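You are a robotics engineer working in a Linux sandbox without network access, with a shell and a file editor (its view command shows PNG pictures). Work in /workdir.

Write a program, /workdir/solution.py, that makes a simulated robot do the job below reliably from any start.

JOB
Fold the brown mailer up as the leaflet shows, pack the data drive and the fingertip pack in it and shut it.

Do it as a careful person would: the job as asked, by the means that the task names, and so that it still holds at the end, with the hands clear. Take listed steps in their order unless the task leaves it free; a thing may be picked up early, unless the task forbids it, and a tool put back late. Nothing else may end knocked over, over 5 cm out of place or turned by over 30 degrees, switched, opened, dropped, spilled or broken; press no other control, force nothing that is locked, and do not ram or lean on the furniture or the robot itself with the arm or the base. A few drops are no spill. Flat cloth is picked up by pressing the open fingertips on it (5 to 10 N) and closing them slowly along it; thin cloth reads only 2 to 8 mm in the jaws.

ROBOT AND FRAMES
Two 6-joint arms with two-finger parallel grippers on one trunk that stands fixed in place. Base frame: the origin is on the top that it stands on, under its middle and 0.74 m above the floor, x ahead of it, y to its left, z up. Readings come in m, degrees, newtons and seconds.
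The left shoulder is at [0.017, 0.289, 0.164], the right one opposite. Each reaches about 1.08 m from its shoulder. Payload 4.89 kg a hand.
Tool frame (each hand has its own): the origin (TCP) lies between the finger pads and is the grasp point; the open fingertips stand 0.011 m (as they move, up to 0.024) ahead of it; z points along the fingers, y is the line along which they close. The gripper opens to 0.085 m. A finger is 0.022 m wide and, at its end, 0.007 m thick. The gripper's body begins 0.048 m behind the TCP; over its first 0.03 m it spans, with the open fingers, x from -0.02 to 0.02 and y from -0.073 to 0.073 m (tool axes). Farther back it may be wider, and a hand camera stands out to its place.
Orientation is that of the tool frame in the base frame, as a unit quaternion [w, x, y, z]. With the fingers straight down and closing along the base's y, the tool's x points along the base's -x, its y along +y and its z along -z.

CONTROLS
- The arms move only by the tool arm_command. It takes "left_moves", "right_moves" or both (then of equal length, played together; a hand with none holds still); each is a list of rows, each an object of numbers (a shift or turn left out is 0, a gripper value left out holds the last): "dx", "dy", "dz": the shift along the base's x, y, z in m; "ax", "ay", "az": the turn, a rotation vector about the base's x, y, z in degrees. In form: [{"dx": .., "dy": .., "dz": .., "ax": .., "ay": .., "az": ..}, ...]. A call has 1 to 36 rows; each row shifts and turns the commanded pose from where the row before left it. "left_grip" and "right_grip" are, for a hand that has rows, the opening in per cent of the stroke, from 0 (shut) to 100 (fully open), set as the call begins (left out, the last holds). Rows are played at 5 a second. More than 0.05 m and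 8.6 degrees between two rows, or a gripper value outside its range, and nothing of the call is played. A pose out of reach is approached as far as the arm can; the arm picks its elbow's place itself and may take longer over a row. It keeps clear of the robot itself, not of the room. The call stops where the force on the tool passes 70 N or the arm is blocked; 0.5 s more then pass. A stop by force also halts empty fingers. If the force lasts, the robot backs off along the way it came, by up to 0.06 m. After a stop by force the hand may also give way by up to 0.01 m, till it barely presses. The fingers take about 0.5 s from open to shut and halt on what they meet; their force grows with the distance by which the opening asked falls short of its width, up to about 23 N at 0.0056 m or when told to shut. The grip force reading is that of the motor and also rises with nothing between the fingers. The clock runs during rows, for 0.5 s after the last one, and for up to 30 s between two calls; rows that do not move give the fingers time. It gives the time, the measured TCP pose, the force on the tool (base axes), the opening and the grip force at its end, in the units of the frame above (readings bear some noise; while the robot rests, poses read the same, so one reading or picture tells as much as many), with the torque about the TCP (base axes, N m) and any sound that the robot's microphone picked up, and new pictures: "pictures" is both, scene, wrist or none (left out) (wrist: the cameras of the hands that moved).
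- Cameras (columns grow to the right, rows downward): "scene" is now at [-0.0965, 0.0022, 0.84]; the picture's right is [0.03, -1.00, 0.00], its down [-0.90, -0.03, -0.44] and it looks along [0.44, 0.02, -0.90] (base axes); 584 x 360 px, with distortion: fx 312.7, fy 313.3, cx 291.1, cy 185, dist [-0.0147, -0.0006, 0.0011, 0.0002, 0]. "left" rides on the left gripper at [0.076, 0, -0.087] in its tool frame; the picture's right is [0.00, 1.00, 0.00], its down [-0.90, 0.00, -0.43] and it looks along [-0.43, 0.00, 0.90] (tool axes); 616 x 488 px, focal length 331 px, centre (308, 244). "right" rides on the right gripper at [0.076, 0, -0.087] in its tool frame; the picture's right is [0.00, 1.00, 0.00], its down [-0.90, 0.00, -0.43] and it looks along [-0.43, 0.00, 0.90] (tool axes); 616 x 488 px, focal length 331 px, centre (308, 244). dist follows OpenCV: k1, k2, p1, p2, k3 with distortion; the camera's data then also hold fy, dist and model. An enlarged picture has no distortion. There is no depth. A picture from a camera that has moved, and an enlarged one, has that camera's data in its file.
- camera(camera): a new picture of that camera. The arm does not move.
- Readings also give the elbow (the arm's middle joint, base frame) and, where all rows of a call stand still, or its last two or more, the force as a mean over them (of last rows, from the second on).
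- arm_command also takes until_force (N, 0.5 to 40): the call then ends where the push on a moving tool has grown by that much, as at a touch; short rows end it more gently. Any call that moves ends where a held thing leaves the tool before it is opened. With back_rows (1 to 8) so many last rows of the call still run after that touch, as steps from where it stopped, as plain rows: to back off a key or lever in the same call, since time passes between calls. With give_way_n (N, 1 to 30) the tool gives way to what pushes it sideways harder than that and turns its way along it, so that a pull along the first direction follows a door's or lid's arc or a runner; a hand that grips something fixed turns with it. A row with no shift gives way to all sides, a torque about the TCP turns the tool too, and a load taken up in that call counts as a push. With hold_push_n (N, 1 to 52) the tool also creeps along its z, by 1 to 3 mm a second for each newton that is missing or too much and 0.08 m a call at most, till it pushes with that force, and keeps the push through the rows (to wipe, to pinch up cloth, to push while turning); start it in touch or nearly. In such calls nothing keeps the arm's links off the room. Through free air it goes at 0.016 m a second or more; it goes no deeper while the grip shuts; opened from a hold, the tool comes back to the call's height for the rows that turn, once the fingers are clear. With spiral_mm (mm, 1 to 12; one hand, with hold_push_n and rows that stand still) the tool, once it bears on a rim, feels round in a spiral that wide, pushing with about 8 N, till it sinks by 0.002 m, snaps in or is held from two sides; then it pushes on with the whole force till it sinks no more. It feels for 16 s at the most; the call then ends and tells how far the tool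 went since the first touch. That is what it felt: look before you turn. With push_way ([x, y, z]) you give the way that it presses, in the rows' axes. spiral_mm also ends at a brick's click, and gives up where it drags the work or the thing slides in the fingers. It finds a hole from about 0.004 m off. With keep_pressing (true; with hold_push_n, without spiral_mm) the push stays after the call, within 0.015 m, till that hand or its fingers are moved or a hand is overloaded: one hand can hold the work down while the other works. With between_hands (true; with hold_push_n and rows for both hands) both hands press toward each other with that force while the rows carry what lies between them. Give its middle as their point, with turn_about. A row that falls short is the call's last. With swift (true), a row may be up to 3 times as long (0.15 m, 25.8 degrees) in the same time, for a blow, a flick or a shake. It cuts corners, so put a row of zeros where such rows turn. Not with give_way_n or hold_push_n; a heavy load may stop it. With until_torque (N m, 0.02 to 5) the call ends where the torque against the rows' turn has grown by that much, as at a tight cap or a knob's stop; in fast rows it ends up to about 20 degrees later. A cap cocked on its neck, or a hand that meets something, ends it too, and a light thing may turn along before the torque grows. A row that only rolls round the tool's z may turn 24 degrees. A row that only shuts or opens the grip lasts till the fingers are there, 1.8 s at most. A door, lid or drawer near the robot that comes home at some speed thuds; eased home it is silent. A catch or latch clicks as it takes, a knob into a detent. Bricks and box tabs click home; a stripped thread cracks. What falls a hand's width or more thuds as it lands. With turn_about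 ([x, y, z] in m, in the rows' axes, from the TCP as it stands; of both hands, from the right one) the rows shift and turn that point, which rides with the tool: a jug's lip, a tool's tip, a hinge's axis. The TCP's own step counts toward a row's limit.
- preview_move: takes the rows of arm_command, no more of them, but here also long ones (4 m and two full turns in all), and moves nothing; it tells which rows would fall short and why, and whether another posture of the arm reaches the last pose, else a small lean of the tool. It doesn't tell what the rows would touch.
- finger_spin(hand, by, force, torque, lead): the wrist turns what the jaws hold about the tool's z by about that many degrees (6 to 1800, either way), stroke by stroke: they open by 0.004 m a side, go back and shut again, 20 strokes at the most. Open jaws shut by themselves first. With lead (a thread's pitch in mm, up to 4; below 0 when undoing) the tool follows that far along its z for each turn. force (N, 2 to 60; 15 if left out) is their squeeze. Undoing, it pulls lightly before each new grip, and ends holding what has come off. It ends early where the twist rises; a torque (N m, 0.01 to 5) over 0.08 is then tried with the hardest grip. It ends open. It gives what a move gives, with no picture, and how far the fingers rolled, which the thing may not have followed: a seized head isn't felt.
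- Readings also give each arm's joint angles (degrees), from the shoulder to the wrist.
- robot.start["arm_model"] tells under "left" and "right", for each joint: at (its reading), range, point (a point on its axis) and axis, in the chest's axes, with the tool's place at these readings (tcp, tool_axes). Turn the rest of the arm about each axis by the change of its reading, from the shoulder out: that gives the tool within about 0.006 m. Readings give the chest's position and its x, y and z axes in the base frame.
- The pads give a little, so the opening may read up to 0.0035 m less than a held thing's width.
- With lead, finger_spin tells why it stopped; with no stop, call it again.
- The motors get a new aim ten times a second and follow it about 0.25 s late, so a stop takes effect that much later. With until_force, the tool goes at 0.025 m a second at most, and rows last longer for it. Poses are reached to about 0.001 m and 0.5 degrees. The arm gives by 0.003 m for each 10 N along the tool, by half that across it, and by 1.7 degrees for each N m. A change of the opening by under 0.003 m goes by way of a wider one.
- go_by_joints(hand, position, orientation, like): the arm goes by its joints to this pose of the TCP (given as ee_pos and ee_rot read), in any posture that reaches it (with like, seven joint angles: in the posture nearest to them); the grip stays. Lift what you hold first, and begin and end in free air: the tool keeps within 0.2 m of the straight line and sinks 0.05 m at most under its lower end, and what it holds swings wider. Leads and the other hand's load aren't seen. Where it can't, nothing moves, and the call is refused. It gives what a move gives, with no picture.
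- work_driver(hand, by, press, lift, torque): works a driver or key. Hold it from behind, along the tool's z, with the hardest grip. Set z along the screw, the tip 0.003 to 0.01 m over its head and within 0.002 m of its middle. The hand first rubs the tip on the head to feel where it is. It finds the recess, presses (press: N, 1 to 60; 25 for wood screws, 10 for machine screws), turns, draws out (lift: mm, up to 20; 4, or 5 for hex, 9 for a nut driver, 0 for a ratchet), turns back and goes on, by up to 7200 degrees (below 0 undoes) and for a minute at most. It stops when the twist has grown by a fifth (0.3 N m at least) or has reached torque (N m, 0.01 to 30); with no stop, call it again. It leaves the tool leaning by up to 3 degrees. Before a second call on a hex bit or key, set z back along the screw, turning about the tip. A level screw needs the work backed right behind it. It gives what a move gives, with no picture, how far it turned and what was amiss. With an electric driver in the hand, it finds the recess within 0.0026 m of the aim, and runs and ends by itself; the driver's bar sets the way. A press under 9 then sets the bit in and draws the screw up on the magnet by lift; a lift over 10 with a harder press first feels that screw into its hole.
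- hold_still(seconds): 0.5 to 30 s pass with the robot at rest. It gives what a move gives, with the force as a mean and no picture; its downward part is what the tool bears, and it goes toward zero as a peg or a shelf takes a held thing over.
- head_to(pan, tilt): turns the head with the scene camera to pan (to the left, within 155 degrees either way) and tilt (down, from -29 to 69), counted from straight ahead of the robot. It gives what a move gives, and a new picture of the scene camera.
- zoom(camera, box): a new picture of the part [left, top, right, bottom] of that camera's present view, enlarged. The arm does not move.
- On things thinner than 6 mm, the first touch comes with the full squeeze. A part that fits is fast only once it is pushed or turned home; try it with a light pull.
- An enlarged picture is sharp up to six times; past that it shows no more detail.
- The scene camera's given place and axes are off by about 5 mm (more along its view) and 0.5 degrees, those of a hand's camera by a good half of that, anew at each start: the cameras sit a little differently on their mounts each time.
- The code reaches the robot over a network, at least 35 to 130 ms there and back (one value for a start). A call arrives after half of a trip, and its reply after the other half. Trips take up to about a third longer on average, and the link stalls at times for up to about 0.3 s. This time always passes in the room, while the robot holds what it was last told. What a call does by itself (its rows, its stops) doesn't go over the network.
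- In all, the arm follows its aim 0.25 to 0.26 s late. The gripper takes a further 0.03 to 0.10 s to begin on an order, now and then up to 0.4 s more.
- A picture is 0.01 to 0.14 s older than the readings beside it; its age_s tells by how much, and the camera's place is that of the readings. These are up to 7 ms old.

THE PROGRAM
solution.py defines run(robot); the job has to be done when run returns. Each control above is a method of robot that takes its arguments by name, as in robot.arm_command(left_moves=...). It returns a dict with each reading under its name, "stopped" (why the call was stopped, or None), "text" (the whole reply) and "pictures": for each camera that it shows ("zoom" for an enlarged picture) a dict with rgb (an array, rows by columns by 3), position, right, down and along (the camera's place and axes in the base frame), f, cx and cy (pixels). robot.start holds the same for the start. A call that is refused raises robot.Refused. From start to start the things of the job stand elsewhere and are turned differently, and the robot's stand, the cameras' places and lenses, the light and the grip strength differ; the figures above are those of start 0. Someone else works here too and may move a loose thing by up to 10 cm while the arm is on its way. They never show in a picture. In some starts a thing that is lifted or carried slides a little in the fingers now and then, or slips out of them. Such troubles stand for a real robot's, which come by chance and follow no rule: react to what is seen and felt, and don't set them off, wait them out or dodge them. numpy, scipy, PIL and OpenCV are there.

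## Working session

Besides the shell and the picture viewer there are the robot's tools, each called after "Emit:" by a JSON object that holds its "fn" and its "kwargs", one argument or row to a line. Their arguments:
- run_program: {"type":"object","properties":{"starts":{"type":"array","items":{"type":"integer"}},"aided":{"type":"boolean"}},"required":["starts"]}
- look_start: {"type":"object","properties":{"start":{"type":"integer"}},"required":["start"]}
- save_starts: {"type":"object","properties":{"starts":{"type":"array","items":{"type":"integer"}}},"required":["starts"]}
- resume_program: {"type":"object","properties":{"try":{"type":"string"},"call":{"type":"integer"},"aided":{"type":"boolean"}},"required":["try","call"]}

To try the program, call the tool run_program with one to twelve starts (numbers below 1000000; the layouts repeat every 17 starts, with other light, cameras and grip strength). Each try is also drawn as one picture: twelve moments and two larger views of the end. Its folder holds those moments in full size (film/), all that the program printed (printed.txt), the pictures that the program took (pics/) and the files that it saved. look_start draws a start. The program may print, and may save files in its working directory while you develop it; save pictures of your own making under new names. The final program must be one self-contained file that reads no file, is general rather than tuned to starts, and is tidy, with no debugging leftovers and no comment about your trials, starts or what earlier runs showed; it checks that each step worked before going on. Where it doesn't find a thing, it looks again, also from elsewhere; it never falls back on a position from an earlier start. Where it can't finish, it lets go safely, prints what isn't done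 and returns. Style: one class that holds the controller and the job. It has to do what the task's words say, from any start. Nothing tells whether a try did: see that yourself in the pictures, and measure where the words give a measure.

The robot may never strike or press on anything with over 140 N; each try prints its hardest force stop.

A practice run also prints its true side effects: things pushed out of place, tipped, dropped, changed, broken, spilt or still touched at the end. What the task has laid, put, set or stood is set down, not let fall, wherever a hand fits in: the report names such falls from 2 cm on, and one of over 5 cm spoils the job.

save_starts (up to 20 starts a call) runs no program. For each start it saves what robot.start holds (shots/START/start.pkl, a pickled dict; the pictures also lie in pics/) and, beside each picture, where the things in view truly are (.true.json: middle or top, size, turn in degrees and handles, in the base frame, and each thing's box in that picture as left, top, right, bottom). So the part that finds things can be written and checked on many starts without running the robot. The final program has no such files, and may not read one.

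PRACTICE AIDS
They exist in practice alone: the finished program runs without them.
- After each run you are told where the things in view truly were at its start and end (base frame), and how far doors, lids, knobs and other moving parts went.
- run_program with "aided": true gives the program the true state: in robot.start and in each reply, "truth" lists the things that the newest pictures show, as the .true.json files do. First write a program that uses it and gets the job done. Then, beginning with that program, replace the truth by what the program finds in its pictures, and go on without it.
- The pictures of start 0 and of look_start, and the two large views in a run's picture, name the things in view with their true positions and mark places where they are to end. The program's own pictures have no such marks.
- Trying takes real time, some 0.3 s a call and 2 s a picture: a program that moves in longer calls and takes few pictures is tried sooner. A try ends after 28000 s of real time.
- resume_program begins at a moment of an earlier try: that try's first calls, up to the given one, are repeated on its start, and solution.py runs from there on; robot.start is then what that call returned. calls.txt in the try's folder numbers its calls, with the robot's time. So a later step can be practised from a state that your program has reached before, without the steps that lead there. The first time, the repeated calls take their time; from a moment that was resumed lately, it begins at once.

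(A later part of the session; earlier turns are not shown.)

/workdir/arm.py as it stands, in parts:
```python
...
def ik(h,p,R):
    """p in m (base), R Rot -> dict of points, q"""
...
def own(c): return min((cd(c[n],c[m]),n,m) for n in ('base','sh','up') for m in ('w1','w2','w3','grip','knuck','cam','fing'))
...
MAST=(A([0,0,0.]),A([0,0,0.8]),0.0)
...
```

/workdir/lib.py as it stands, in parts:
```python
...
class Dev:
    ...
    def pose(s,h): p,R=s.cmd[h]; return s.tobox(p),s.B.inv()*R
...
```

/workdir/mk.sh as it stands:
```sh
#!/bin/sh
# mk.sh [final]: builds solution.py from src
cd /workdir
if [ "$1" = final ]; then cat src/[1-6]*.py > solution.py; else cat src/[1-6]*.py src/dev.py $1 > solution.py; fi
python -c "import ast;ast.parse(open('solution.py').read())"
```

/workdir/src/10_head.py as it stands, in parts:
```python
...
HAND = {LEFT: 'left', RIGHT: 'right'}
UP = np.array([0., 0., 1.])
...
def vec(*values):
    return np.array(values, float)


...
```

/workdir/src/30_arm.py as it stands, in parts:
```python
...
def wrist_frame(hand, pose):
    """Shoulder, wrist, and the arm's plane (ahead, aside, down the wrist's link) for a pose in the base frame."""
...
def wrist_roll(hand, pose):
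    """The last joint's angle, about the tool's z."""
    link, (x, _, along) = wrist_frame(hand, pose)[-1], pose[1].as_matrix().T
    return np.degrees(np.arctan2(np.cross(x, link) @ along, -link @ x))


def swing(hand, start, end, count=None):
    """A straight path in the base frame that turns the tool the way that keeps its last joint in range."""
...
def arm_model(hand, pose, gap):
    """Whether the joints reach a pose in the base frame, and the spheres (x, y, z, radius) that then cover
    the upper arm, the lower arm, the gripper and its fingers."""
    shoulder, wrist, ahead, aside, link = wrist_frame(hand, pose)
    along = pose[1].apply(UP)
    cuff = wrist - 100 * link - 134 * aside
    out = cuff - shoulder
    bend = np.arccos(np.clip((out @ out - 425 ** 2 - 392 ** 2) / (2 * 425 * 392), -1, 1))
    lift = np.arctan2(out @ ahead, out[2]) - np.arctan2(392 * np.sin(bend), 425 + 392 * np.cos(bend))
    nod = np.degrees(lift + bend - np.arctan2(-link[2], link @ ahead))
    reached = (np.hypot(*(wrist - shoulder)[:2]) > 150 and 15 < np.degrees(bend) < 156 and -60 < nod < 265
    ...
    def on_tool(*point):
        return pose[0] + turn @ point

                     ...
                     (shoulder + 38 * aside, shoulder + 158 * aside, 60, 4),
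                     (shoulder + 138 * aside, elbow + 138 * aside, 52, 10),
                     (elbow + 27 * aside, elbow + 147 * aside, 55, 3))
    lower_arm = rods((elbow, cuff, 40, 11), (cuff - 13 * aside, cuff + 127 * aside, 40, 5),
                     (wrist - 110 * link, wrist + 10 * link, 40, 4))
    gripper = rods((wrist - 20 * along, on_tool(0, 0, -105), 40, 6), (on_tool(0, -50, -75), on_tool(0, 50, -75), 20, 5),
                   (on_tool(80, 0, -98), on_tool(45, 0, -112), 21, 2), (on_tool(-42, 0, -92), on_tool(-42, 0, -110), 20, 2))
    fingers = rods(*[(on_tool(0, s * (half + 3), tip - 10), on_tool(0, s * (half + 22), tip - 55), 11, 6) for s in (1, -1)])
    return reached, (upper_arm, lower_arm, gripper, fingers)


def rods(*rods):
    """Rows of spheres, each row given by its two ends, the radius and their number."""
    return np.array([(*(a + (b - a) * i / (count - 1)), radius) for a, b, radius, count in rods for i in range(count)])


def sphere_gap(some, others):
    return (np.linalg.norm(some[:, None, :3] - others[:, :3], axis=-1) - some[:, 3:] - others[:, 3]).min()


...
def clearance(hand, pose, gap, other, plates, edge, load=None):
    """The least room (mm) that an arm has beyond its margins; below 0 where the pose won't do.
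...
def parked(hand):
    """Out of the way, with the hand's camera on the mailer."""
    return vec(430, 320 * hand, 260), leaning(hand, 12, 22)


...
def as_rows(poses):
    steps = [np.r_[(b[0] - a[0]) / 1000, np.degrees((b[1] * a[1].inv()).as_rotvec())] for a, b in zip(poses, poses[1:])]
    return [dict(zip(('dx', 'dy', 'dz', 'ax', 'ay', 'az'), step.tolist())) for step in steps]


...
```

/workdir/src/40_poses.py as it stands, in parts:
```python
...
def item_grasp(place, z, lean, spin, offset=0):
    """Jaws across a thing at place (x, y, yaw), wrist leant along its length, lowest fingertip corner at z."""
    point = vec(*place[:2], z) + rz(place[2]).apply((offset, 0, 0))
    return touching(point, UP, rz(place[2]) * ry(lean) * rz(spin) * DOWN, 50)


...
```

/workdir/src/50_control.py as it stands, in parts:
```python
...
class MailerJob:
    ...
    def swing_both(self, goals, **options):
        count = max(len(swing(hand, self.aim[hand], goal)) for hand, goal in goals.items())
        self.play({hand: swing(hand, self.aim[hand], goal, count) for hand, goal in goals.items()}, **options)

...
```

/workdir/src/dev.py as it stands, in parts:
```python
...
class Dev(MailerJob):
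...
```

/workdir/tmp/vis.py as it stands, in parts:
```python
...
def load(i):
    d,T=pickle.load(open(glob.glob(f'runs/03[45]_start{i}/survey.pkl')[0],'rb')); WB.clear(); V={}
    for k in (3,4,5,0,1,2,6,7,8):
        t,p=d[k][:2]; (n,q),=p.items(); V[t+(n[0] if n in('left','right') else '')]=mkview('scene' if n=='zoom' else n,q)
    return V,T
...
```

```bash
cd /workdir; cat > tmp/lib2.py <<'EOF'
import glob,sys,os,pickle,time,json
for f in sorted(glob.glob('/workdir/src/[1-4]*.py')): exec(compile(open(f).read(),f,'exec'))
np.set_printoptions(precision=0,suppress=True,linewidth=200)
EOF
cat > tmp/t6.py <<'EOF'
exec(open('tmp/lib2.py').read())
def rep(hand,pose):
    ok,(up,lo,bo,fi)=arm_model(hand,pose,50)
    def arg(a,b):
        d=np.linalg.norm(a[:,None,:3]-b[:,:3],axis=-1)-a[:,3:]-b[:,3]; i=np.unravel_index(d.argmin(),d.shape); return round(d.min()),i
    print(ok,pose[0],'lo-up',arg(lo[11:],up[:-3]),'bo-up',arg(bo,up[:-3]),'bo-fore',arg(bo,lo[:11]),'mast',arg(np.vstack([up[4:],lo,bo]),MAST),'roll',round(wrist_roll(hand,pose)))
for z in (2,40,72,80,87): rep(-1,item_grasp(vec(263,-447,86),z,30,180,0))
for z in (2,40,72,80,87): rep(-1,item_grasp(vec(263,-447,-94),z,30,180,0))
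for z in (2,40,72,80,87): rep(1,item_grasp(vec(40,245,109),z,25,180,0))
for z in (2,40,72,80,87): rep(1,item_grasp(vec(40,245,-71),z,25,180,0))
EOF
python tmp/t6.py; cat arm.py | head -70
```

```text
False [ 264. -437.   25.] lo-up (0, (np.int64(0), np.int64(3))) bo-up (73, (np.int64(6), np.int64(1))) bo-fore (73, (np.int64(3), np.int64(10))) mast (166, (np.int64(16), np.int64(15))) roll 85
False [ 264. -437.   63.] lo-up (22, (np.int64(0), np.int64(3))) bo-up (72, (np.int64(6), np.int64(2))) bo-fore (73, (np.int64(3), np.int64(10))) mast (169, (np.int64(16), np.int64(14))) roll 85
False [ 264. -437.   95.] lo-up (45, (np.int64(0), np.int64(3))) bo-up (72, (np.int64(6), np.int64(4))) bo-fore (73, (np.int64(3), np.int64(10))) mast (175, (np.int64(3), np.int64(5))) roll 85
False [ 264. -437.  103.] lo-up (51, (np.int64(0), np.int64(3))) bo-up (72, (np.int64(6), np.int64(4))) bo-fore (73, (np.int64(3), np.int64(10))) mast (175, (np.int64(3), np.int64(5))) roll 85
True [ 264. -437.  110.] lo-up (57, (np.int64(0), np.int64(3))) bo-up (72, (np.int64(6), np.int64(4))) bo-fore (73, (np.int64(3), np.int64(10))) mast (175, (np.int64(3), np.int64(5))) roll 85
False [ 262. -457.   25.] lo-up (52, (np.int64(0), np.int64(3))) bo-up (36, (np.int64(13), np.int64(7))) bo-fore (85, (np.int64(0), np.int64(10))) mast (168, (np.int64(15), np.int64(15))) roll -160
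True [ 262. -457.   63.] lo-up (78, (np.int64(0), np.int64(3))) bo-up (30, (np.int64(13), np.int64(7))) bo-fore (85, (np.int64(0), np.int64(10))) mast (117, (np.int64(15), np.int64(14))) roll -160
True [ 262. -457.   95.] lo-up (103, (np.int64(0), np.int64(3))) bo-up (34, (np.int64(13), np.int64(7))) bo-fore (85, (np.int64(0), np.int64(10))) mast (91, (np.int64(15), np.int64(14))) roll -160
True [ 262. -457.  103.] lo-up (109, (np.int64(0), np.int64(3))) bo-up (35, (np.int64(10), np.int64(6))) bo-fore (85, (np.int64(0), np.int64(10))) mast (86, (np.int64(15), np.int64(13))) roll -160
True [ 262. -457.  110.] lo-up (115, (np.int64(0), np.int64(3))) bo-up (35, (np.int64(10), np.int64(6))) bo-fore (85, (np.int64(0), np.int64(10))) mast (81, (np.int64(15), np.int64(13))) roll -160
False [ 37. 253.  25.] lo-up (-24, (np.int64(7), np.int64(5))) bo-up (-68, (np.int64(3), np.int64(6))) bo-fore (85, (np.int64(0), np.int64(10))) mast (195, (np.int64(50), np.int64(4))) roll 30
False [ 37. 253.  63.] lo-up (7, (np.int64(2), np.int64(3))) bo-up (-56, (np.int64(4), np.int64(6))) bo-fore (85, (np.int64(0), np.int64(10))) mast (195, (np.int64(50), np.int64(5))) roll 30
False [ 37. 253.  95.] lo-up (27, (np.int64(2), np.int64(3))) bo-up (-63, (np.int64(11), np.int64(5))) bo-fore (85, (np.int64(0), np.int64(10))) mast (195, (np.int64(50), np.int64(5))) roll 30
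False [ 37. 253. 103.] lo-up (33, (np.int64(2), np.int64(3))) bo-up (-68, (np.int64(11), np.int64(5))) bo-fore (85, (np.int64(0), np.int64(10))) mast (195, (np.int64(50), np.int64(6))) roll 30
False [ 37. 253. 110.] lo-up (38, (np.int64(2), np.int64(3))) bo-up (-70, (np.int64(11), np.int64(5))) bo-fore (85, (np.int64(0), np.int64(10))) mast (195, (np.int64(50), np.int64(6))) roll 30
True [ 43. 237.  25.] lo-up (80, (np.int64(0), np.int64(3))) bo-up (72, (np.int64(13), np.int64(6))) bo-fore (87, (np.int64(1), np.int64(10))) mast (72, (np.int64(37), np.int64(7))) roll -168
True [ 43. 237.  63.] lo-up (103, (np.int64(0), np.int64(3))) bo-up (68, (np.int64(13), np.int64(6))) bo-fore (87, (np.int64(1), np.int64(10))) mast (72, (np.int64(37), np.int64(8))) roll -168
True [ 43. 237.  95.] lo-up (126, (np.int64(0), np.int64(3))) bo-up (71, (np.int64(13), np.int64(6))) bo-fore (87, (np.int64(1), np.int64(10))) mast (72, (np.int64(37), np.int64(9))) roll -168
True [ 43. 237. 103.] lo-up (132, (np.int64(0), np.int64(3))) bo-up (73, (np.int64(13), np.int64(6))) bo-fore (87, (np.int64(1), np.int64(10))) mast (72, (np.int64(37), np.int64(9))) roll -168
True [ 43. 237. 110.] lo-up (137, (np.int64(5), np.int64(11))) bo-up (75, (np.int64(13), np.int64(6))) bo-fore (87, (np.int64(1), np.int64(10))) mast (72, (np.int64(37), np.int64(9))) roll -168
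import numpy as np
from scipy.spatial.transform import Rotation as Rot
A=np.array; Z=A([0,0,1.])
def ik(h,p,R):
    """p in m (base), R Rot -> dict of points, q"""
    s=1 if h=='left' else -1
    M=R.as_matrix(); t=M[:,2]; S=A([0.06,0.42*s,0.164]); W3=A(p)-0.242*t
    d=W3-S; r=np.hypot(d[0],d[1])
    if r<0.135: return None
    psi=np.arctan2(d[1],d[0])+s*np.arcsin(0.134/r)
    f=A([np.cos(psi),np.sin(psi),0]); n=-s*A([-np.sin(psi),np.cos(psi),0])
    c6=n@t; q6=np.arccos(np.clip(c6,-1,1)); dd=(t-n*c6)/max(np.sin(q6),1e-6)
    phi=np.arctan2(-dd@f,-dd[2]); c=f*np.cos(phi)-Z*np.sin(phi)
    W2=W3-0.1*c; W1=W2-0.134*n; e=W1-S; L=np.linalg.norm(e)
    cc=(L*L-0.425**2-0.392**2)/(2*0.425*0.392)
    if abs(cc)>1: return None
    q4=np.arccos(cc); q2=np.arctan2(e@f,e[2])-np.arctan2(0.392*np.sin(q4),0.425+0.392*np.cos(q4))
    a=f*np.sin(q2)+Z*np.cos(q2); E=S+0.425*a; b=(W1-E)/0.392
    x=M[:,0]; q7=np.arctan2(np.cross(-c,x)@t,-c@x)*(-s)
    q=np.degrees([-s*psi,q2,q4,q2+q4-phi,q6,q7])
    P=A(p)
    caps={'base':(S-0.1*Z,S+0.02*Z,0.06),'sh':(S+0.038*n,S+0.158*n,0.06),'up':(S+0.138*n,S+0.138*n+0.4*a,0.05),
      'el':(E+0.027*n,E+0.147*n,0.055),'fore':(E+0.007*n+0.01*b,W1+0.007*n,0.038),
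      'w1':(W1-0.013*n,W1+0.127*n,0.04),'w2':(W2-0.01*c,W2+0.11*c,0.04),'w3':(W3-0.02*t,W3+0.06*t,0.04),
      'grip':(W3+0.08*t,P-0.085*t,0.04),'knuck':(P-0.065*t-0.05*M[:,1],P-0.065*t+0.05*M[:,1],0.02),
      'cam':(P+0.08*x-0.095*t,P+0.04*x-0.11*t,0.018),'box':(P-0.045*x-0.09*t,P-0.045*x-0.11*t,0.022),'fing':(P-0.04*t,P+0.012*t,0.012)}
    return q,caps
def segd(p1,q1,p2,q2):
    d1=q1-p1;d2=q2-p2;r=p1-p2;a=d1@d1;e=d2@d2;f=d2@r;c=d1@r;b=d1@d2;den=a*e-b*b
    s=np.clip((b*f-c*e)/den,0,1) if den>1e-12 else 0
    t=(b*s+f)/e
    if t<0: t=0;s=np.clip(-c/a,0,1)
    elif t>1: t=1;s=np.clip((b-c)/a,0,1)
    return np.linalg.norm(p1+d1*s-p2-d2*t)
def cd(a,b): return segd(a[0],a[1],b[0],b[1])-a[2]-b[2]
def between(c1,c2): return min((cd(a,b),n,m) for n,a in c1.items() for m,b in c2.items())
def own(c): return min((cd(c[n],c[m]),n,m) for n in ('base','sh','up') for m in ('w1','w2','w3','grip','knuck','cam','fing'))
def ownfore(c): return min((cd(c[n],c['fore']),n) for n in ('grip','knuck','cam'))
MAST=(A([0,0,0.]),A([0,0,0.8]),0.0)
def mast(c): return min((cd(a,MAST),n) for n,a in c.items())
EDGE=[0.45]
def floor(c):
    best=(1,'')
    for n,a in c.items():
        if n in('base','fing','knuck'): continue
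        for t in np.linspace(0,1,5):
            p=a[0]+(a[1]-a[0])*t
            d=(p[2] if p[0]<EDGE[0] else np.hypot(p[0]-EDGE[0],max(p[2],0)))-a[2]
            best=min(best,(d,n))
    return best
if __name__=='__main__':
    def q2r(q): return Rot.from_quat([q[1],q[2],q[3],q[0]])
    print(ik('right',[0.1506,0.1988,0.2],q2r([0.764,-0.003,-0.645,-0.001]))[0])
    print(ik('left',[0.5482,0.1196,0.2974],q2r([0,0,1,0]))[0])
    print(ik('right',[0.3,0.1698,0.2505],q2r([-0.215,-0.001,0.977,-0.002]))[0])
```

View /workdir/runs/036_start0/film/10_523s.png

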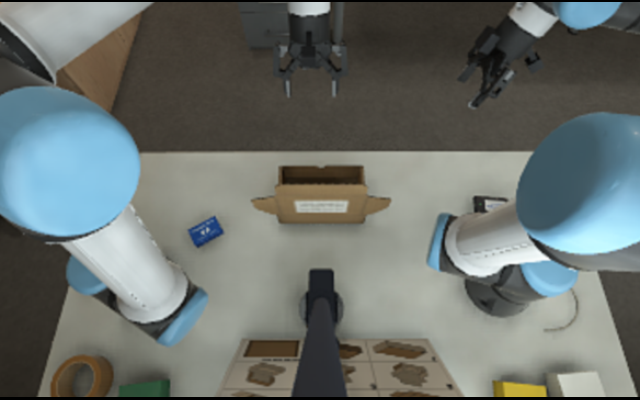

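```bash
cd /workdir; cat > tmp/x_prev.py <<'EOF'

def run(robot):
    job = Dev(robot); rng = np.random.default_rng(1); out = []
    for hand in HAND:
        job.swing_both({hand: parked(hand), -hand: (vec(600, -hand * 650, 400), parked(-hand)[1])}, gap=85)
        n = 0
        while n < 260:
            x, y = rng.uniform(20, 380), hand * rng.uniform(-250, 600)
            pose = item_grasp(vec(x, y, rng.uniform(-180, 180)), rng.uniform(0, 100), rng.uniform(0, 55), rng.choice([0, 180]))
            path = swing(hand, job.aim[hand], pose, 34)
            res = [arm_model(hand, p, 85) for p in path]
            if not all(r[0] for r in res[:12]): continue
            m = min(sphere_gap(np.vstack(r[1])[4:], MAST) for r in res)
            if m > 110 and rng.random() < 0.8: continue
            n += 1
            try: text = robot.preview_move(**{HAND[hand] + '_moves': as_rows([job.aim[hand]] + path)})['text']
            except robot.Refused as e: text = 'REFUSED ' + str(e)
            out.append(dict(hand=hand, path=[(p[0], p[1].as_quat()) for p in path], other=(job.aim[-hand][0], job.aim[-hand][1].as_quat()), text=text))
    pickle.dump(out, open('prev.pkl', 'wb'))
EOF
./mk.sh tmp/x_prev.py
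```

```text
(no output)
```

Emit:
{"fn": "run_program", "kwargs": {
  "starts": [11],
  "aided": true
}}

```text
start 11: the program ran to its end; ended at 105 s after 522 calls; force stops 0; side effects: none; picture: runs/037_start11/film.png
truly, at the start (base frame, m): brown mailer middle [0.17, -0.001, 0.002], turned 79.0 degrees; data drive middle [0.241, -0.348, 0.008], turned 160.0 degrees; brown mailer inside top [0.166, 0.0, 0.003], turned 79.0 degrees; fingertip pack middle [0.04, 0.245, 0.01], turned 109.0 degrees
truly, at the end (base frame, m): brown mailer middle [0.17, -0.001, 0.002], turned 79.0 degrees; data drive middle [0.241, -0.348, 0.008], turned 160.0 degrees; brown mailer inside top [0.166, 0.0, 0.003], turned 79.0 degrees; fingertip pack middle [0.04, 0.245, 0.01], turned 109.0 degrees; brown mailer left front ear middle [0.239, -0.152, 0.002], turned to -0.0 degrees (shut 90.0, open 0.0); brown mailer left inner wall middle [0.13, -0.206, 0.002], turned to 0.0 degrees (shut 90.0, open 0.0); brown mailer left wall top middle [0.136, -0.173, 0.002], turned to 0.0 degrees (shut 90.0, open 0.0); brown mailer left outer wall middle [0.143, -0.138, 0.002], turned to 0.0 degrees (shut 90.0, open 0.0); brown mailer front wall middle [0.266, -0.02, 0.002], turned to 0.0 degrees (shut 90.0, open 0.0)
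truly, parts that move: brown mailer right inner wall turns from 90 (shut) to 0 (open) degrees: 0 at the start, 0 to 0 on the way, 0 at the end; brown mailer right front ear turns from 90 (shut) to 0 (open) degrees: -0 at the start, -0 to -0 on the way, -0 at the end; brown mailer right wall top turns from 90 (shut) to 0 (open) degrees: 0 at the start, 0 to 0 on the way, 0 at the end; brown mailer right outer wall turns from 90 (shut) to 0 (open) degrees: 0 at the start, 0 to 0 on the way, 0 at the end; brown mailer left front ear turns from 90 (shut) to 0 (open) degrees: -0 at the start, -0 to -0 on the way, -0 at the end; brown mailer left inner wall turns from 90 (shut) to 0 (open) degrees: 0 at the start, 0 to 0 on the way, 0 at the end; brown mailer left wall top turns from 90 (shut) to 0 (open) degrees: 0 at the start, 0 to 0 on the way, 0 at the end; brown mailer left outer wall turns from 90 (shut) to 0 (open) degrees: 0 at the start, 0 to 0 on the way, 0 at the end
```

```bash
cd /workdir; cat > tmp/t7.py <<'EOF'
exec(open('tmp/lib2.py').read())
import re,collections
D=pickle.load(open('runs/037_start11/prev.pkl','rb'))
names=['base']*4+['sh']*4+['up']*10+['el']*3+['fore']*11+['w1']*5+['w2']*4+['grip']*6+['knuck']*5+['cam']*2+['box']*2+['fing']*12
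C=collections.Counter(); ok=[];bad=collections.defaultdict(list)
for e in D:
    m=re.search(r'\(row (\d+): ([^;]*); short by ([\d.]+) m and ([\d.]+)',e['text']); k=int(m.group(1)) if m else 35
    C[m.group(2) if m else e['text'][:40]]+=1
    P=[(p,Rot.from_quat(q)) for p,q in e['path']]
    for i in range(max(0,k-12),k-1): ok.append((e['hand'],P[i]))
    if m and k>1: bad[m.group(2)].append((e['hand'],P[k-2],P[k-1],float(m.group(3))*1000))
print(C)
pickle.dump((ok,dict(bad)),open('tmp/prevd.pkl','wb'))
def axis(h,p):
    S=np.vstack(arm_model(h,p,85)[1]); d=np.hypot(S[:,0],S[:,1])-S[:,3]; i=d[4:].argmin()+4
    return round(d[i]),names[i],S[i,:3].round()
for h,a,b,s in bad["the arm would meet the robot's body"][:60]: print(h,axis(h,a)[0],axis(h,b),round(s),arm_model(h,b,85)[0])
EOF
python tmp/t7.py
```

```text
Counter({'every row is in reach': 249, "the arm would meet the robot's body": 232, 'the arm would meet the other arm': 35, 'joint 6 at its end (1 is at the shoulder)': 4})
1 -7 (-14, 'el', array([ 21.,  35., 393.])) 6 True
1 126 (119, 'el', array([-132.,  113.,  431.])) 7 True
1 32 (18, 'fing', array([29.,  2., 91.])) 15 True
1 188 (188, 'up', array([-89., 222., 280.])) 8 True
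1 110 (98, 'el', array([-129.,   83.,  394.])) 8 True
1 146 (144, 'el', array([ 21., 198., 553.])) 11 True
1 -9 (-24, 'w2', array([ 15.,  -5., 285.])) 7 True
1 119 (124, 'el', array([ 93., 153., 524.])) 9 True
1 204 (191, 'fing', array([183.,  85., 171.])) 15 False
1 73 (76, 'el', array([ 26., 129., 484.])) 8 True
1 16 (11, 'fing', array([ 14., -17., 138.])) 10 True
1 17 (5, 'cam', array([ -8.,  24., 172.])) 11 True
1 -36 (-25, 'w2', array([ -7., -13., 322.])) 14 True
1 168 (160, 'fing', array([ 60., 160.,  83.])) 15 False
1 10 (1, 'el', array([ 21.,  52., 419.])) 3 True
1 131 (121, 'up', array([-91., 147., 339.])) 4 True
1 14 (3, 'fing', array([ 12.,  -5., 171.])) 7 True
1 181 (179, 'up', array([-70., 221., 299.])) 6 True
1 166 (175, 'el', array([105., 205., 557.])) 5 False
1 141 (151, 'el', array([ 68., 194., 553.])) 4 False
1 102 (92, 'el', array([-109.,   98.,  429.])) 13 False
1 31 (27, 'el', array([ 41.,  71., 448.])) 7 True
1 43 (41, 'cam', array([ 58., -23., 162.])) 13 True
1 152 (150, 'el', array([-76., 190., 526.])) 4 False
1 96 (96, 'el', array([ 65., 137., 513.])) 14 True
1 -11 (-1, 'w2', array([  9., -38., 301.])) 12 True
1 191 (192, 'up', array([-63., 235., 237.])) 13 False
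1 120 (106, 'el', array([-141.,   79.,  377.])) 5 True
1 173 (170, 'up', array([-99., 198., 321.])) 10 True
1 99 (92, 'el', array([ 27., 145., 518.])) 5 True
1 -18 (-37, 'w2', array([  3.,   1., 276.])) 19 True
1 27 (18, 'el', array([ 36.,  64., 437.])) 16 True
1 133 (127, 'el', array([-121.,  137.,  463.])) 5 True
1 18 (12, 'w2', array([-24.,  46., 293.])) 7 True
1 121 (116, 'el', array([-86., 148., 491.])) 7 False
1 119 (125, 'el', array([ 95., 153., 524.])) 13 True
1 27 (30, 'el', array([ 59.,  62., 436.])) 11 False
1 94 (78, 'el', array([-79., 107., 456.])) 4 True
1 126 (119, 'el', array([ -8., 174., 534.])) 7 True
1 169 (165, 'up', array([-80., 202., 252.])) 8 False
1 21 (4, 'el', array([ -6.,  59., 423.])) 8 True
1 40 (27, 'w2', array([ 67.,   6., 299.])) 12 True
1 128 (121, 'el', array([-121.,  128.,  455.])) 11 True
1 27 (11, 'fing', array([ 20.,  10., 124.])) 10 True
1 207 (208, 'sh', array([ 20., 267., 164.])) 4 False
1 8 (3, 'el', array([ 27.,  52., 420.])) 4 True
1 200 (191, 'box', array([123., 171., 190.])) 3 False
1 120 (105, 'el', array([-140.,   77.,  376.])) 4 True
1 116 (121, 'el', array([ 55., 168., 507.])) 8 True
1 -15 (-10, 'up', array([ 35.,  24., 370.])) 8 True
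1 47 (34, 'fing', array([44., 12., 88.])) 10 True
1 120 (122, 'el', array([ -1., 177., 538.])) 10 False
1 169 (164, 'up', array([-76., 202., 259.])) 10 True
1 122 (110, 'up', array([-97., 129., 302.])) 7 False
1 133 (138, 'el', array([ 30., 191., 550.])) 5 False
1 126 (122, 'el', array([-48., 171., 522.])) 3 False
1 59 (37, 'el', array([-73.,  56., 392.])) 3 True
1 127 (137, 'el', array([ 73., 178., 514.])) 5 False
1 164 (162, 'el', array([-64., 207., 540.])) 5 True
1 169 (158, 'box', array([117., 134., 144.])) 10 False
```

```bash
cd /workdir; cat > tmp/t8.py <<'EOF'
exec(open('tmp/lib2.py').read())
import arm
ok,bad=pickle.load(open('tmp/prevd.pkl','rb'))
names=['base']*4+['sh']*4+['up']*10+['el']*3+['fore']*11+['w1']*5+['w2']*4+['grip']*6+['knuck']*5+['cam']*2+['box']*2+['fing']*12
FAR=np.array([[5000,0,0,1.]])
def cl(h,p): return clearance(h,p,85,FAR,[],-500)
def info(h,p):
    S=np.vstack(arm_model(h,p,85)[1]); d=np.hypot(S[:,0],S[:,1])-S[:,3]; i=d[4:].argmin()+4
    q,c=arm.ik(HAND[h],p[0]/1000,p[1]); o=arm.own(c)
    return f"cl{cl(h,p):.0f} ax{d[i]:.0f} {names[i]}{S[i,:3]} q{q} own{o[0]*1000:.0f}{o[1]}/{o[2]} tcp{p[0]}"
B=[(h,a,b,s) for h,a,b,s in bad["the arm would meet the robot's body"] if cl(h,b)>=0]
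print(len(B),len(ok),sum(cl(h,p)<0 for h,p in ok))
for h,a,b,s in B[:70]: print(h,info(h,b),round(s))
EOF
python tmp/t8.py
```

```text
67 5720 465
1 cl9 ax119 el[-132.  113.  431.] q[ -34.  -51.  148.   90.   90. -130.] own28sh/knuck tcp[242. 383. 135.] 7
1 cl6 ax98 el[-129.   83.  394.] q[-38. -57. 144.  80.  87. -28.] own31sh/fing tcp[231. 371. 164.] 8
1 cl2 ax144 el[ 21. 198. 553.] q[-40. -24. 139.  77.  79.  67.] own47sh/fing tcp[267. 356. 140.] 11
1 cl11 ax76 el[ 26. 129. 484.] q[-66. -41. 144.  81. 106.  37.] own36sh/cam tcp[167. 497. 148.] 8
1 cl18 ax92 el[ 27. 145. 518.] q[-51. -34. 140.  78.  81.  23.] own43sh/fing tcp[269. 402. 152.] 5
1 cl19 ax127 el[-121.  137.  463.] q[ -32.  -45.  149.   93.   81. -141.] own34sh/knuck tcp[264. 343. 118.] 5
1 cl4 ax125 el[ 95. 153. 524.] q[-64. -32. 139.  75.  76.  34.] own41sh/fing tcp[282. 438. 160.] 13
1 cl14 ax78 el[-79. 107. 456.] q[ -41.  -47.  137.   77.   85. -112.] own53sh/fing tcp[258. 383. 197.] 4
1 cl7 ax119 el[ -8. 174. 534.] q[-39. -29. 138.  78.  86. -76.] own50sh/fing tcp[254. 381. 152.] 7
1 cl7 ax121 el[-121.  128.  455.] q[ -33.  -47.  147.   91.   78. -115.] own28sh/knuck tcp[274. 340. 136.] 11
1 cl9 ax105 el[-140.   77.  376.] q[ -38.  -60.  148.   95.   76. -108.] own30sh/knuck tcp[295. 361. 165.] 4
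1 cl1 ax121 el[ 55. 168. 507.] q[ -83.  -36.  139.   73.   68. -143.] own40sh/knuck tcp[297. 494. 174.] 8
1 cl4 ax162 el[-64. 207. 540.] q[-23. -28. 137.  70.  83. -48.] own21sh/fing tcp[215. 310. 163.] 5
1 cl6 ax105 el[ 69. 144. 519.] q[-60. -33. 136.  71.  80. -72.] own30sh/fing tcp[266. 422. 178.] 4
1 cl9 ax201 grip[105. 217. 356.] q[ 34. -51. 154. 103. 113.  66.] own25sh/knuck tcp[160. 306. 116.] 10
1 cl7 ax154 up[-91. 185. 309.] q[ -28.  -59.  153.   97.   86. -139.] own23sh/knuck tcp[252. 351. 117.] 7
1 cl4 ax121 up[-97. 143. 329.] q[-35. -60. 146.  86.  70.  46.] own26sh/knuck tcp[285. 311. 175.] 7
1 cl4 ax207 sh[ 23. 266. 164.] q[ 13. -52. 153.  98.  95.  60.] own19sh/knuck tcp[167. 277. 107.] 10
1 cl20 ax194 cam[139. 165. 229.] q[ 19. -49. 149. 100.  89.  85.] own38sh/knuck tcp[169. 237. 130.] 8
1 cl5 ax74 el[-104.   76.  403.] q[-42. -56. 145.  87.  76. -99.] own31sh/knuck tcp[287. 365. 172.] 5
1 cl3 ax53 el[-68.  85. 435.] q[-45. -50. 147.  89.  92.  62.] own24sh/knuck tcp[241. 422. 136.] 9
1 cl2 ax157 up[-100.  184.  299.] q[ -27.  -62.  152.   94.   66. -118.] own18sh/knuck tcp[286. 273. 155.] 6
1 cl5 ax205 up[-61. 249. 269.] q[ -13.  -56.  146.   87.   73. -126.] own28sh/knuck tcp[233. 252. 167.] 14
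1 cl1 ax53 el[-25. 105. 473.] q[-48. -43. 145.  81.  84. -43.] own25sh/cam tcp[246. 386. 131.] 10
1 cl11 ax78 el[-73. 111. 463.] q[ -41.  -45.  154.  105.   89. -109.] own29sh/knuck tcp[265. 413.  86.] 9
1 cl18 ax184 el[106. 214. 561.] q[-58. -21. 138.  80.  96. -61.] own58sh/fing tcp[221. 475. 131.] 8
1 cl10 ax180 up[-78. 218. 286.] q[-21. -59. 151.  99.  98. -77.] own28sh/knuck tcp[244. 382. 147.] 10
1 cl5 ax150 el[ 29. 203. 529.] q[-75. -31. 143.  72.  66. -11.] own29sh/knuck tcp[304. 433. 145.] 6
-1 cl21 ax172 cam[ 105. -162.  200.] q[ 26. -44. 152. 104.  90.  79.] own38sh/knuck tcp[ 147. -228.  101.] 12
-1 cl2 ax125 el[ -58. -170.  519.] q[-33. -33. 139.  77.  81.  52.] own42sh/fing tcp[ 251. -337.  155.] 13
-1 cl18 ax165 el[-148. -163.  469.] q[ -25.  -44.  149.   98.   89. -100.] own37sh/knuck tcp[ 260. -360.  120.] 3
-1 cl7 ax57 el[ -33. -107.  473.] q[-47. -43. 141.  79.  91. -37.] own39sh/fing tcp[ 233. -413.  159.] 13
-1 cl5 ax202 up[ -78. -242.  319.] q[-14. -49. 145.  76.  57.  17.] own25sh/knuck tcp[ 216. -184.  178.] 6
-1 cl11 ax133 el[-123. -142.  467.] q[-30. -45. 148.  96.  89. -91.] own31sh/knuck tcp[ 257. -376.  120.] 9
-1 cl2 ax171 el[-134. -182.  493.] q[ -22.  -39.  143.   81.   75. -137.] own34sh/knuck tcp[ 240. -282.  149.] 13
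-1 cl3 ax108 el[ -13. -162.  525.] q[-41. -32. 140.  77.  80.  41.] own39sh/fing tcp[ 260. -360.  149.] 13
-1 cl6 ax177 up[ -71. -218.  294.] q[ -22.  -57.  146.   85.   67. -141.] own28sh/knuck tcp[ 256. -253.  173.] 9
-1 cl1 ax133 el[  29. -185.  518.] q[-76. -34. 154. 111.  84.  10.] own21sh/cam tcp[ 253. -536.   65.] 3
-1 cl0 ax108 up[ -86. -135.  326.] q[-37. -61. 145.  74.  83. -12.] own2sh/fing tcp[ 217. -335.  157.] 13
-1 cl16 ax119 el[-110. -135.  467.] q[ -33.  -45.  150.   93.   80. -148.] own31sh/knuck tcp[ 260. -340.  106.] 5
-1 cl1 ax62 el[ 63. -99. 479.] q[-63. -42. 140.  73.  75.  16.] own30sh/fing tcp[ 279. -419.  173.] 13
-1 cl5 ax214 up[ -27. -265.  251.] q[-10. -52. 149.  80.  60. -88.] own22sh/knuck tcp[ 189. -184.  149.] 6
-1 cl9 ax172 up[ -85. -207.  346.] q[ -23.  -50.  142.   82.   82. -127.] own41sh/knuck tcp[ 243. -314.  173.] 10
-1 cl4 ax74 el[-95. -86. 423.] q[-41. -53. 144.  87.  85. -99.] own31sh/knuck tcp[ 263. -391.  161.] 11
-1 cl8 ax143 el[-122. -155.  479.] q[-28. -42. 140.  77.  82.  31.] own37sh/fing tcp[ 238. -326.  168.] 10
-1 cl12 ax112 el[-119. -117.  443.] q[-35. -49. 142.  86.  86. -81.] own44sh/knuck tcp[ 260. -375.  168.] 4
-1 cl5 ax137 el[ -73. -178.  519.] q[-29. -33. 143.  83.  80.  54.] own35sh/knuck tcp[ 249. -324.  130.] 13
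-1 cl12 ax58 el[  39. -105.  485.] q[ -58.  -41.  148.   95.   91. -105.] own37sh/knuck tcp[ 247. -480.  117.] 8
-1 cl8 ax147 el[  74. -187.  530.] q[ -72.  -31.  147.   87.   65. -144.] own27sh/knuck tcp[ 321. -450.  113.] 7
-1 cl19 ax216 sh[  81. -263.  164.] q[ -8. -46. 147.  85.  69.  15.] own33sh/knuck tcp[ 199. -216.  140.] 4
-1 cl9 ax145 el[ -51. -193.  536.] q[-28. -29. 144.  85. 116.  72.] own47sh/knuck tcp[ 184. -455.  131.] 7
-1 cl13 ax89 el[ -82. -119.  466.] q[-39. -45. 146.  92.  86.  90.] own37sh/knuck tcp[ 269. -393.  138.] 4
-1 cl10 ax112 el[  51. -159.  530.] q[-54. -30. 155. 105. 120. 125.] own32sh/knuck tcp[ 147. -519.   78.] 12
-1 cl0 ax149 el[-134. -154.  470.] q[-27. -44. 156. 112.  99.  25.] own20sh/cam tcp[ 255. -414.   87.] 9
-1 cl5 ax138 el[ -77. -177.  517.] q[-29. -34. 137.  74.  87.  56.] own39sh/fing tcp[ 233. -348.  171.] 11
-1 cl18 ax166 up[-104. -191.  306.] q[ -25.  -60.  150.   98.   80. -124.] own33sh/knuck tcp[ 275. -325.  150.] 5
-1 cl13 ax118 el[  63. -161.  532.] q[-56. -30. 143.  87.  86.  88.] own42sh/knuck tcp[ 261. -446.  118.] 4
-1 cl1 ax177 up[ -73. -217.  290.] q[ -22.  -58.  142.   82.   76. -110.] own35sh/knuck tcp[ 244. -289.  189.] 8
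-1 cl5 ax125 el[ -16. -179.  536.] q[ -37.  -29.  142.   78.   69. -149.] own36sh/knuck tcp[ 279. -307.  142.] 4
-1 cl9 ax105 el[ -87. -134.  479.] q[-36. -42. 140.  77.  79.  26.] own37sh/fing tcp[ 254. -337.  166.] 10
-1 cl3 ax83 el[  29. -135.  510.] q[ -53.  -35.  153.  100.  112. -100.] own22sh/knuck tcp[ 172. -497.   86.] 7
-1 cl0 ax95 el[  19. -148.  489.] q[-76. -40. 142.  70.  79. -32.] own0sh/fing tcp[ 252. -445.  154.] 10
-1 cl10 ax157 el[-146. -154.  462.] q[ -26.  -45.  144.   85.   82. -137.] own34sh/knuck tcp[ 244. -325.  145.] 12
-1 cl16 ax61 el[ -27. -113.  481.] q[ -47.  -42.  146.   90.   75. -142.] own38sh/knuck tcp[ 294. -380.  130.] 4
-1 cl0 ax207 el[  59. -255.  557.] q[-80. -23. 147.  86.  71. -25.] own18sh/cam tcp[ 287. -478.   95.] 5
-1 cl0 ax98 el[-111. -106.  437.] q[-37. -50. 141.  76.  86.  31.] own29sh/fing tcp[ 233. -363.  173.] 12
-1 cl7 ax61 el[-60. -99. 456.] q[ -44.  -47.  154.   99.   83. -133.] own24sh/knuck tcp[ 269. -393.   89.] 9
```

```bash
cd /workdir; cat > tmp/t9.py <<'EOF'
exec(open('tmp/lib2.py').read())
from scipy.optimize import differential_evolution
ok,bad=pickle.load(open('tmp/prevd.pkl','rb'))
def feat(h,p):
    r,(up,lo,bo,fi)=arm_model(h,p,85); sh,wr,ah,asd,link=wrist_frame(h,p)
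    return np.r_[sh,asd,(up[17,:3]-up[8,:3])/425,p[0],p[1].apply(UP),p[1].apply([0,1,0]),p[1].apply([1,0,0]),r,sphere_gap(np.vstack([up[4:],lo,bo,fi]),MAST),sphere_gap(lo[11:],up[:-3]),sphere_gap(bo,up[:-3]),sphere_gap(fi,up[:-3])]
O=np.array([feat(h,p) for h,p in ok]); B=np.array([feat(h,b) for h,a,b,s in bad["the arm would meet the robot's body"]]); A=np.array([feat(h,a) for h,a,b,s in bad["the arm would meet the robot's body"]])
S=np.array([s for h,a,b,s in bad["the arm would meet the robot's body"]])
pickle.dump((O,A,B,S),open('tmp/prevf.pkl','wb'))
print('ok minima: mast, wrist-up, body-up, fing-up',np.percentile(O[:,22:],[0,0.3,1],axis=0))
keep=(B[:,21]>0)&(B[:,22]>15); print(keep.sum())
for t in (-200,-150,-120,-90,-60,-40,-20,0,20):
  for F,n in ((O,'ok'),(B[keep],'bad')):
    P=F[:,9:12]+t*F[:,12:15]; d=P-F[:,:3]; a=(d*F[:,3:6]).sum(1)
    o=[]
    for a0,a1 in ((0,0),(0,138),(60,138),(138,138),(0,180)):
        dist=np.linalg.norm(d-np.clip(a,a0,a1)[:,None]*F[:,3:6],axis=1); o.append(np.percentile(dist,[0,0.5] if n=='ok' else [20,50,90]))
    print(t,n,*o)
EOF
python tmp/t9.py
```

```text
ok minima: mast, wrist-up, body-up, fing-up [[-71.  27.  14.  13.]
 [-52.  33.  22.  20.]
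 [-33.  39.  28.  26.]]
105
-200 ok [220. 242.] [180. 198.] [180. 198.] [180. 198.] [179. 198.]
-200 bad [257. 272. 300.] [214. 229. 264.] [214. 229. 264.] [214. 229. 264.] [214. 229. 264.]
-150 ok [191. 219.] [158. 175.] [158. 175.] [158. 175.] [155. 172.]
-150 bad [231. 247. 268.] [179. 191. 221.] [179. 191. 221.] [180. 191. 221.] [178. 190. 220.]
-120 ok [178. 206.] [151. 162.] [151. 162.] [151. 163.] [145. 158.]
-120 bad [217. 236. 252.] [162. 175. 197.] [162. 175. 197.] [162. 177. 197.] [159. 173. 197.]
-90 ok [170. 193.] [134. 151.] [134. 151.] [135. 151.] [129. 145.]
-90 bad [209. 227. 245.] [145. 160. 176.] [145. 160. 176.] [145. 163. 176.] [140. 156. 173.]
-60 ok [159. 180.] [115. 140.] [115. 140.] [115. 141.] [105. 132.]
-60 bad [201. 218. 247.] [136. 148. 160.] [136. 148. 160.] [136. 148. 164.] [130. 142. 160.]
-40 ok [153. 172.] [104. 131.] [104. 131.] [104. 132.] [ 92. 122.]
-40 bad [199. 216. 249.] [131. 142. 156.] [131. 142. 156.] [131. 142. 158.] [123. 134. 154.]
-20 ok [146. 167.] [ 96. 124.] [ 96. 124.] [ 96. 124.] [ 81. 116.]
-20 bad [196. 214. 253.] [124. 138. 156.] [124. 138. 156.] [125. 139. 160.] [114. 128. 152.]
0 ok [137. 164.] [ 92. 118.] [ 92. 118.] [ 92. 119.] [ 74. 110.]
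0 bad [195. 216. 259.] [119. 137. 160.] [119. 137. 162.] [121. 138. 166.] [113. 128. 155.]
20 ok [131. 160.] [ 88. 115.] [ 88. 115.] [ 88. 116.] [ 72. 105.]
20 bad [199. 220. 266.] [116. 140. 166.] [116. 140. 167.] [118. 141. 173.] [105. 128. 160.]
```

```bash
cd /workdir; cat > tmp/t10.py <<'EOF'
exec(open('tmp/lib2.py').read())
ok,bad=pickle.load(open('tmp/prevd.pkl','rb'))
O,A,B,S=pickle.load(open('tmp/prevf.pkl','rb'))
keep=(B[:,21]>0)&(B[:,22]>15)&(B[:,23]>35); B=B[keep]; O=O[(O[:,21]>0)&(np.minimum(O[:,24],O[:,25])<90)]
print(len(B),len(O))
def pts(F,loc): return F[:,None,9:12]+loc[:,0,None]*F[:,None,18:21]+loc[:,1,None]*F[:,None,15:18]+loc[:,2,None]*F[:,None,12:15]
p=(vec(0,0,0),Rot.identity()); 
def dist(F,x):
    a1,R,ry_,rz_,rk,fy,fz,rf,rb,rc,Ru=x
    loc=np.array([(0,0,z,rb) for z in (-220,-190,-160,-130,-105)]+[(0,s*ry_,rz_,rk) for s in (-1,-.5,0,.5,1)]+[(0,s*(ry_+(fy-ry_)*f),rz_+(fz-rz_)*f,rk+(rf-rk)*f) for s in (1,-1) for f in (.33,.66,1)]+[(80,0,-98,rc),(-42,0,-100,20)])
    P=pts(F,loc)-F[:,None,:3]; a=(P*F[:,None,3:6]).sum(-1); rad=np.linalg.norm(P-a[...,None]*F[:,None,3:6],axis=-1)
    d=np.hypot(np.maximum(a-a1,0),rad)-R
    Q=P-138*F[:,None,3:6]; b=np.clip((Q*F[:,None,6:9]).sum(-1),0,400); d2=np.linalg.norm(Q-b[...,None]*F[:,None,6:9],axis=-1)-Ru
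    return (np.minimum(d,d2)-loc[:,3]).min(1)
from scipy.optimize import minimize,differential_evolution
def loss(x): return np.maximum(20-dist(O,x),0).sum()*0.3+np.maximum(dist(B,x)-20,0).sum()
x0=np.array([158,60,50,-75,20,45,0,11,40,21,52.]); print(loss(x0))
r=differential_evolution(loss,[(100,200),(50,90),(20,70),(-90,-40),(10,45),(0,60),(-20,20),(5,40),(35,55),(0,40),(40,75)],maxiter=60,popsize=8,seed=0)
print(r.fun,r.x,np.percentile(dist(O,r.x),[0,.5,2]),np.percentile(dist(B,r.x),[10,50,90,100]))
EOF
python tmp/t10.py
```

```text
105 1484
297.8546289897807
34.135436338805384 [134.  54.  59. -55.  26.  46.   1.  17.  48.  20.  61.] [14. 16. 20.] [ 6. 13. 20. 24.]
```

```bash
cd /workdir; python - <<'EOF'
import re
p='src/30_arm.py'; s=open(p).read()
s=s.replace('''    """Whether the joints reach a pose in the base frame, and the spheres (x, y, z, radius) that then cover
    the upper arm, the lower arm, the gripper and its fingers."""''','''    """Whether the arm can take a pose in the base frame, and the spheres (x, y, z, radius) that then cover
    the upper arm, the lower arm, the gripper and its fingers."""''')
s=s.replace('''    return reached, (upper_arm, lower_arm, gripper, fingers)
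''','''    open_hand = rods((wrist, on_tool(0, 0, -105), 48, 5), (on_tool(0, -59, -55), on_tool(0, 59, -55), 26, 4),
                     (on_tool(0, -46, 0), on_tool(0, 46, 0), 17, 3))
    reached &= sphere_gap(open_hand, upper_arm[:-3]) > 33
    return reached, (upper_arm, lower_arm, gripper, fingers)
''')
open(p,'w').write(s)
EOF
cat > tmp/t11.py <<'EOF'
exec(open('tmp/lib2.py').read())
ok,bad=pickle.load(open('tmp/prevd.pkl','rb'))
FAR=np.array([[5000,0,0,1.]])
def cl(h,p): return clearance(h,p,85,FAR,[],-500)
B=[(h,a,b,s) for h,a,b,s in bad["the arm would meet the robot's body"] if cl(h,b)>=0]
print(len(B),len(ok),sum(cl(h,p)<0 for h,p in ok),[round(cl(h,b)) for h,a,b,s in B])
oth={h:np.vstack(arm_model(-h,(vec(600,-h*650,400),parked(-h)[1]),85)[1]) for h in HAND}
print(sorted(round(sphere_gap(np.vstack(arm_model(h,b,85)[1])[4:],oth[h])) for h,a,b,s in bad["the arm would meet the other arm"]))
print(np.percentile([sphere_gap(np.vstack(arm_model(h,b,85)[1])[4:],oth[h]) for h,b in ok],[0,.2,1]))
EOF
python tmp/t11.py
```

```text
3 5720 658 [1, 0, 0]
[-18, -18, -18, -12, -11, -8, -5, -4, -4, -3, -2, -1, -1, 0, 0, 0, 0, 0, 1, 1, 3, 3, 4, 5, 6, 6, 6, 6, 6, 7, 8, 8, 8, 13, 16]
[ 2. 15. 30.]
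```

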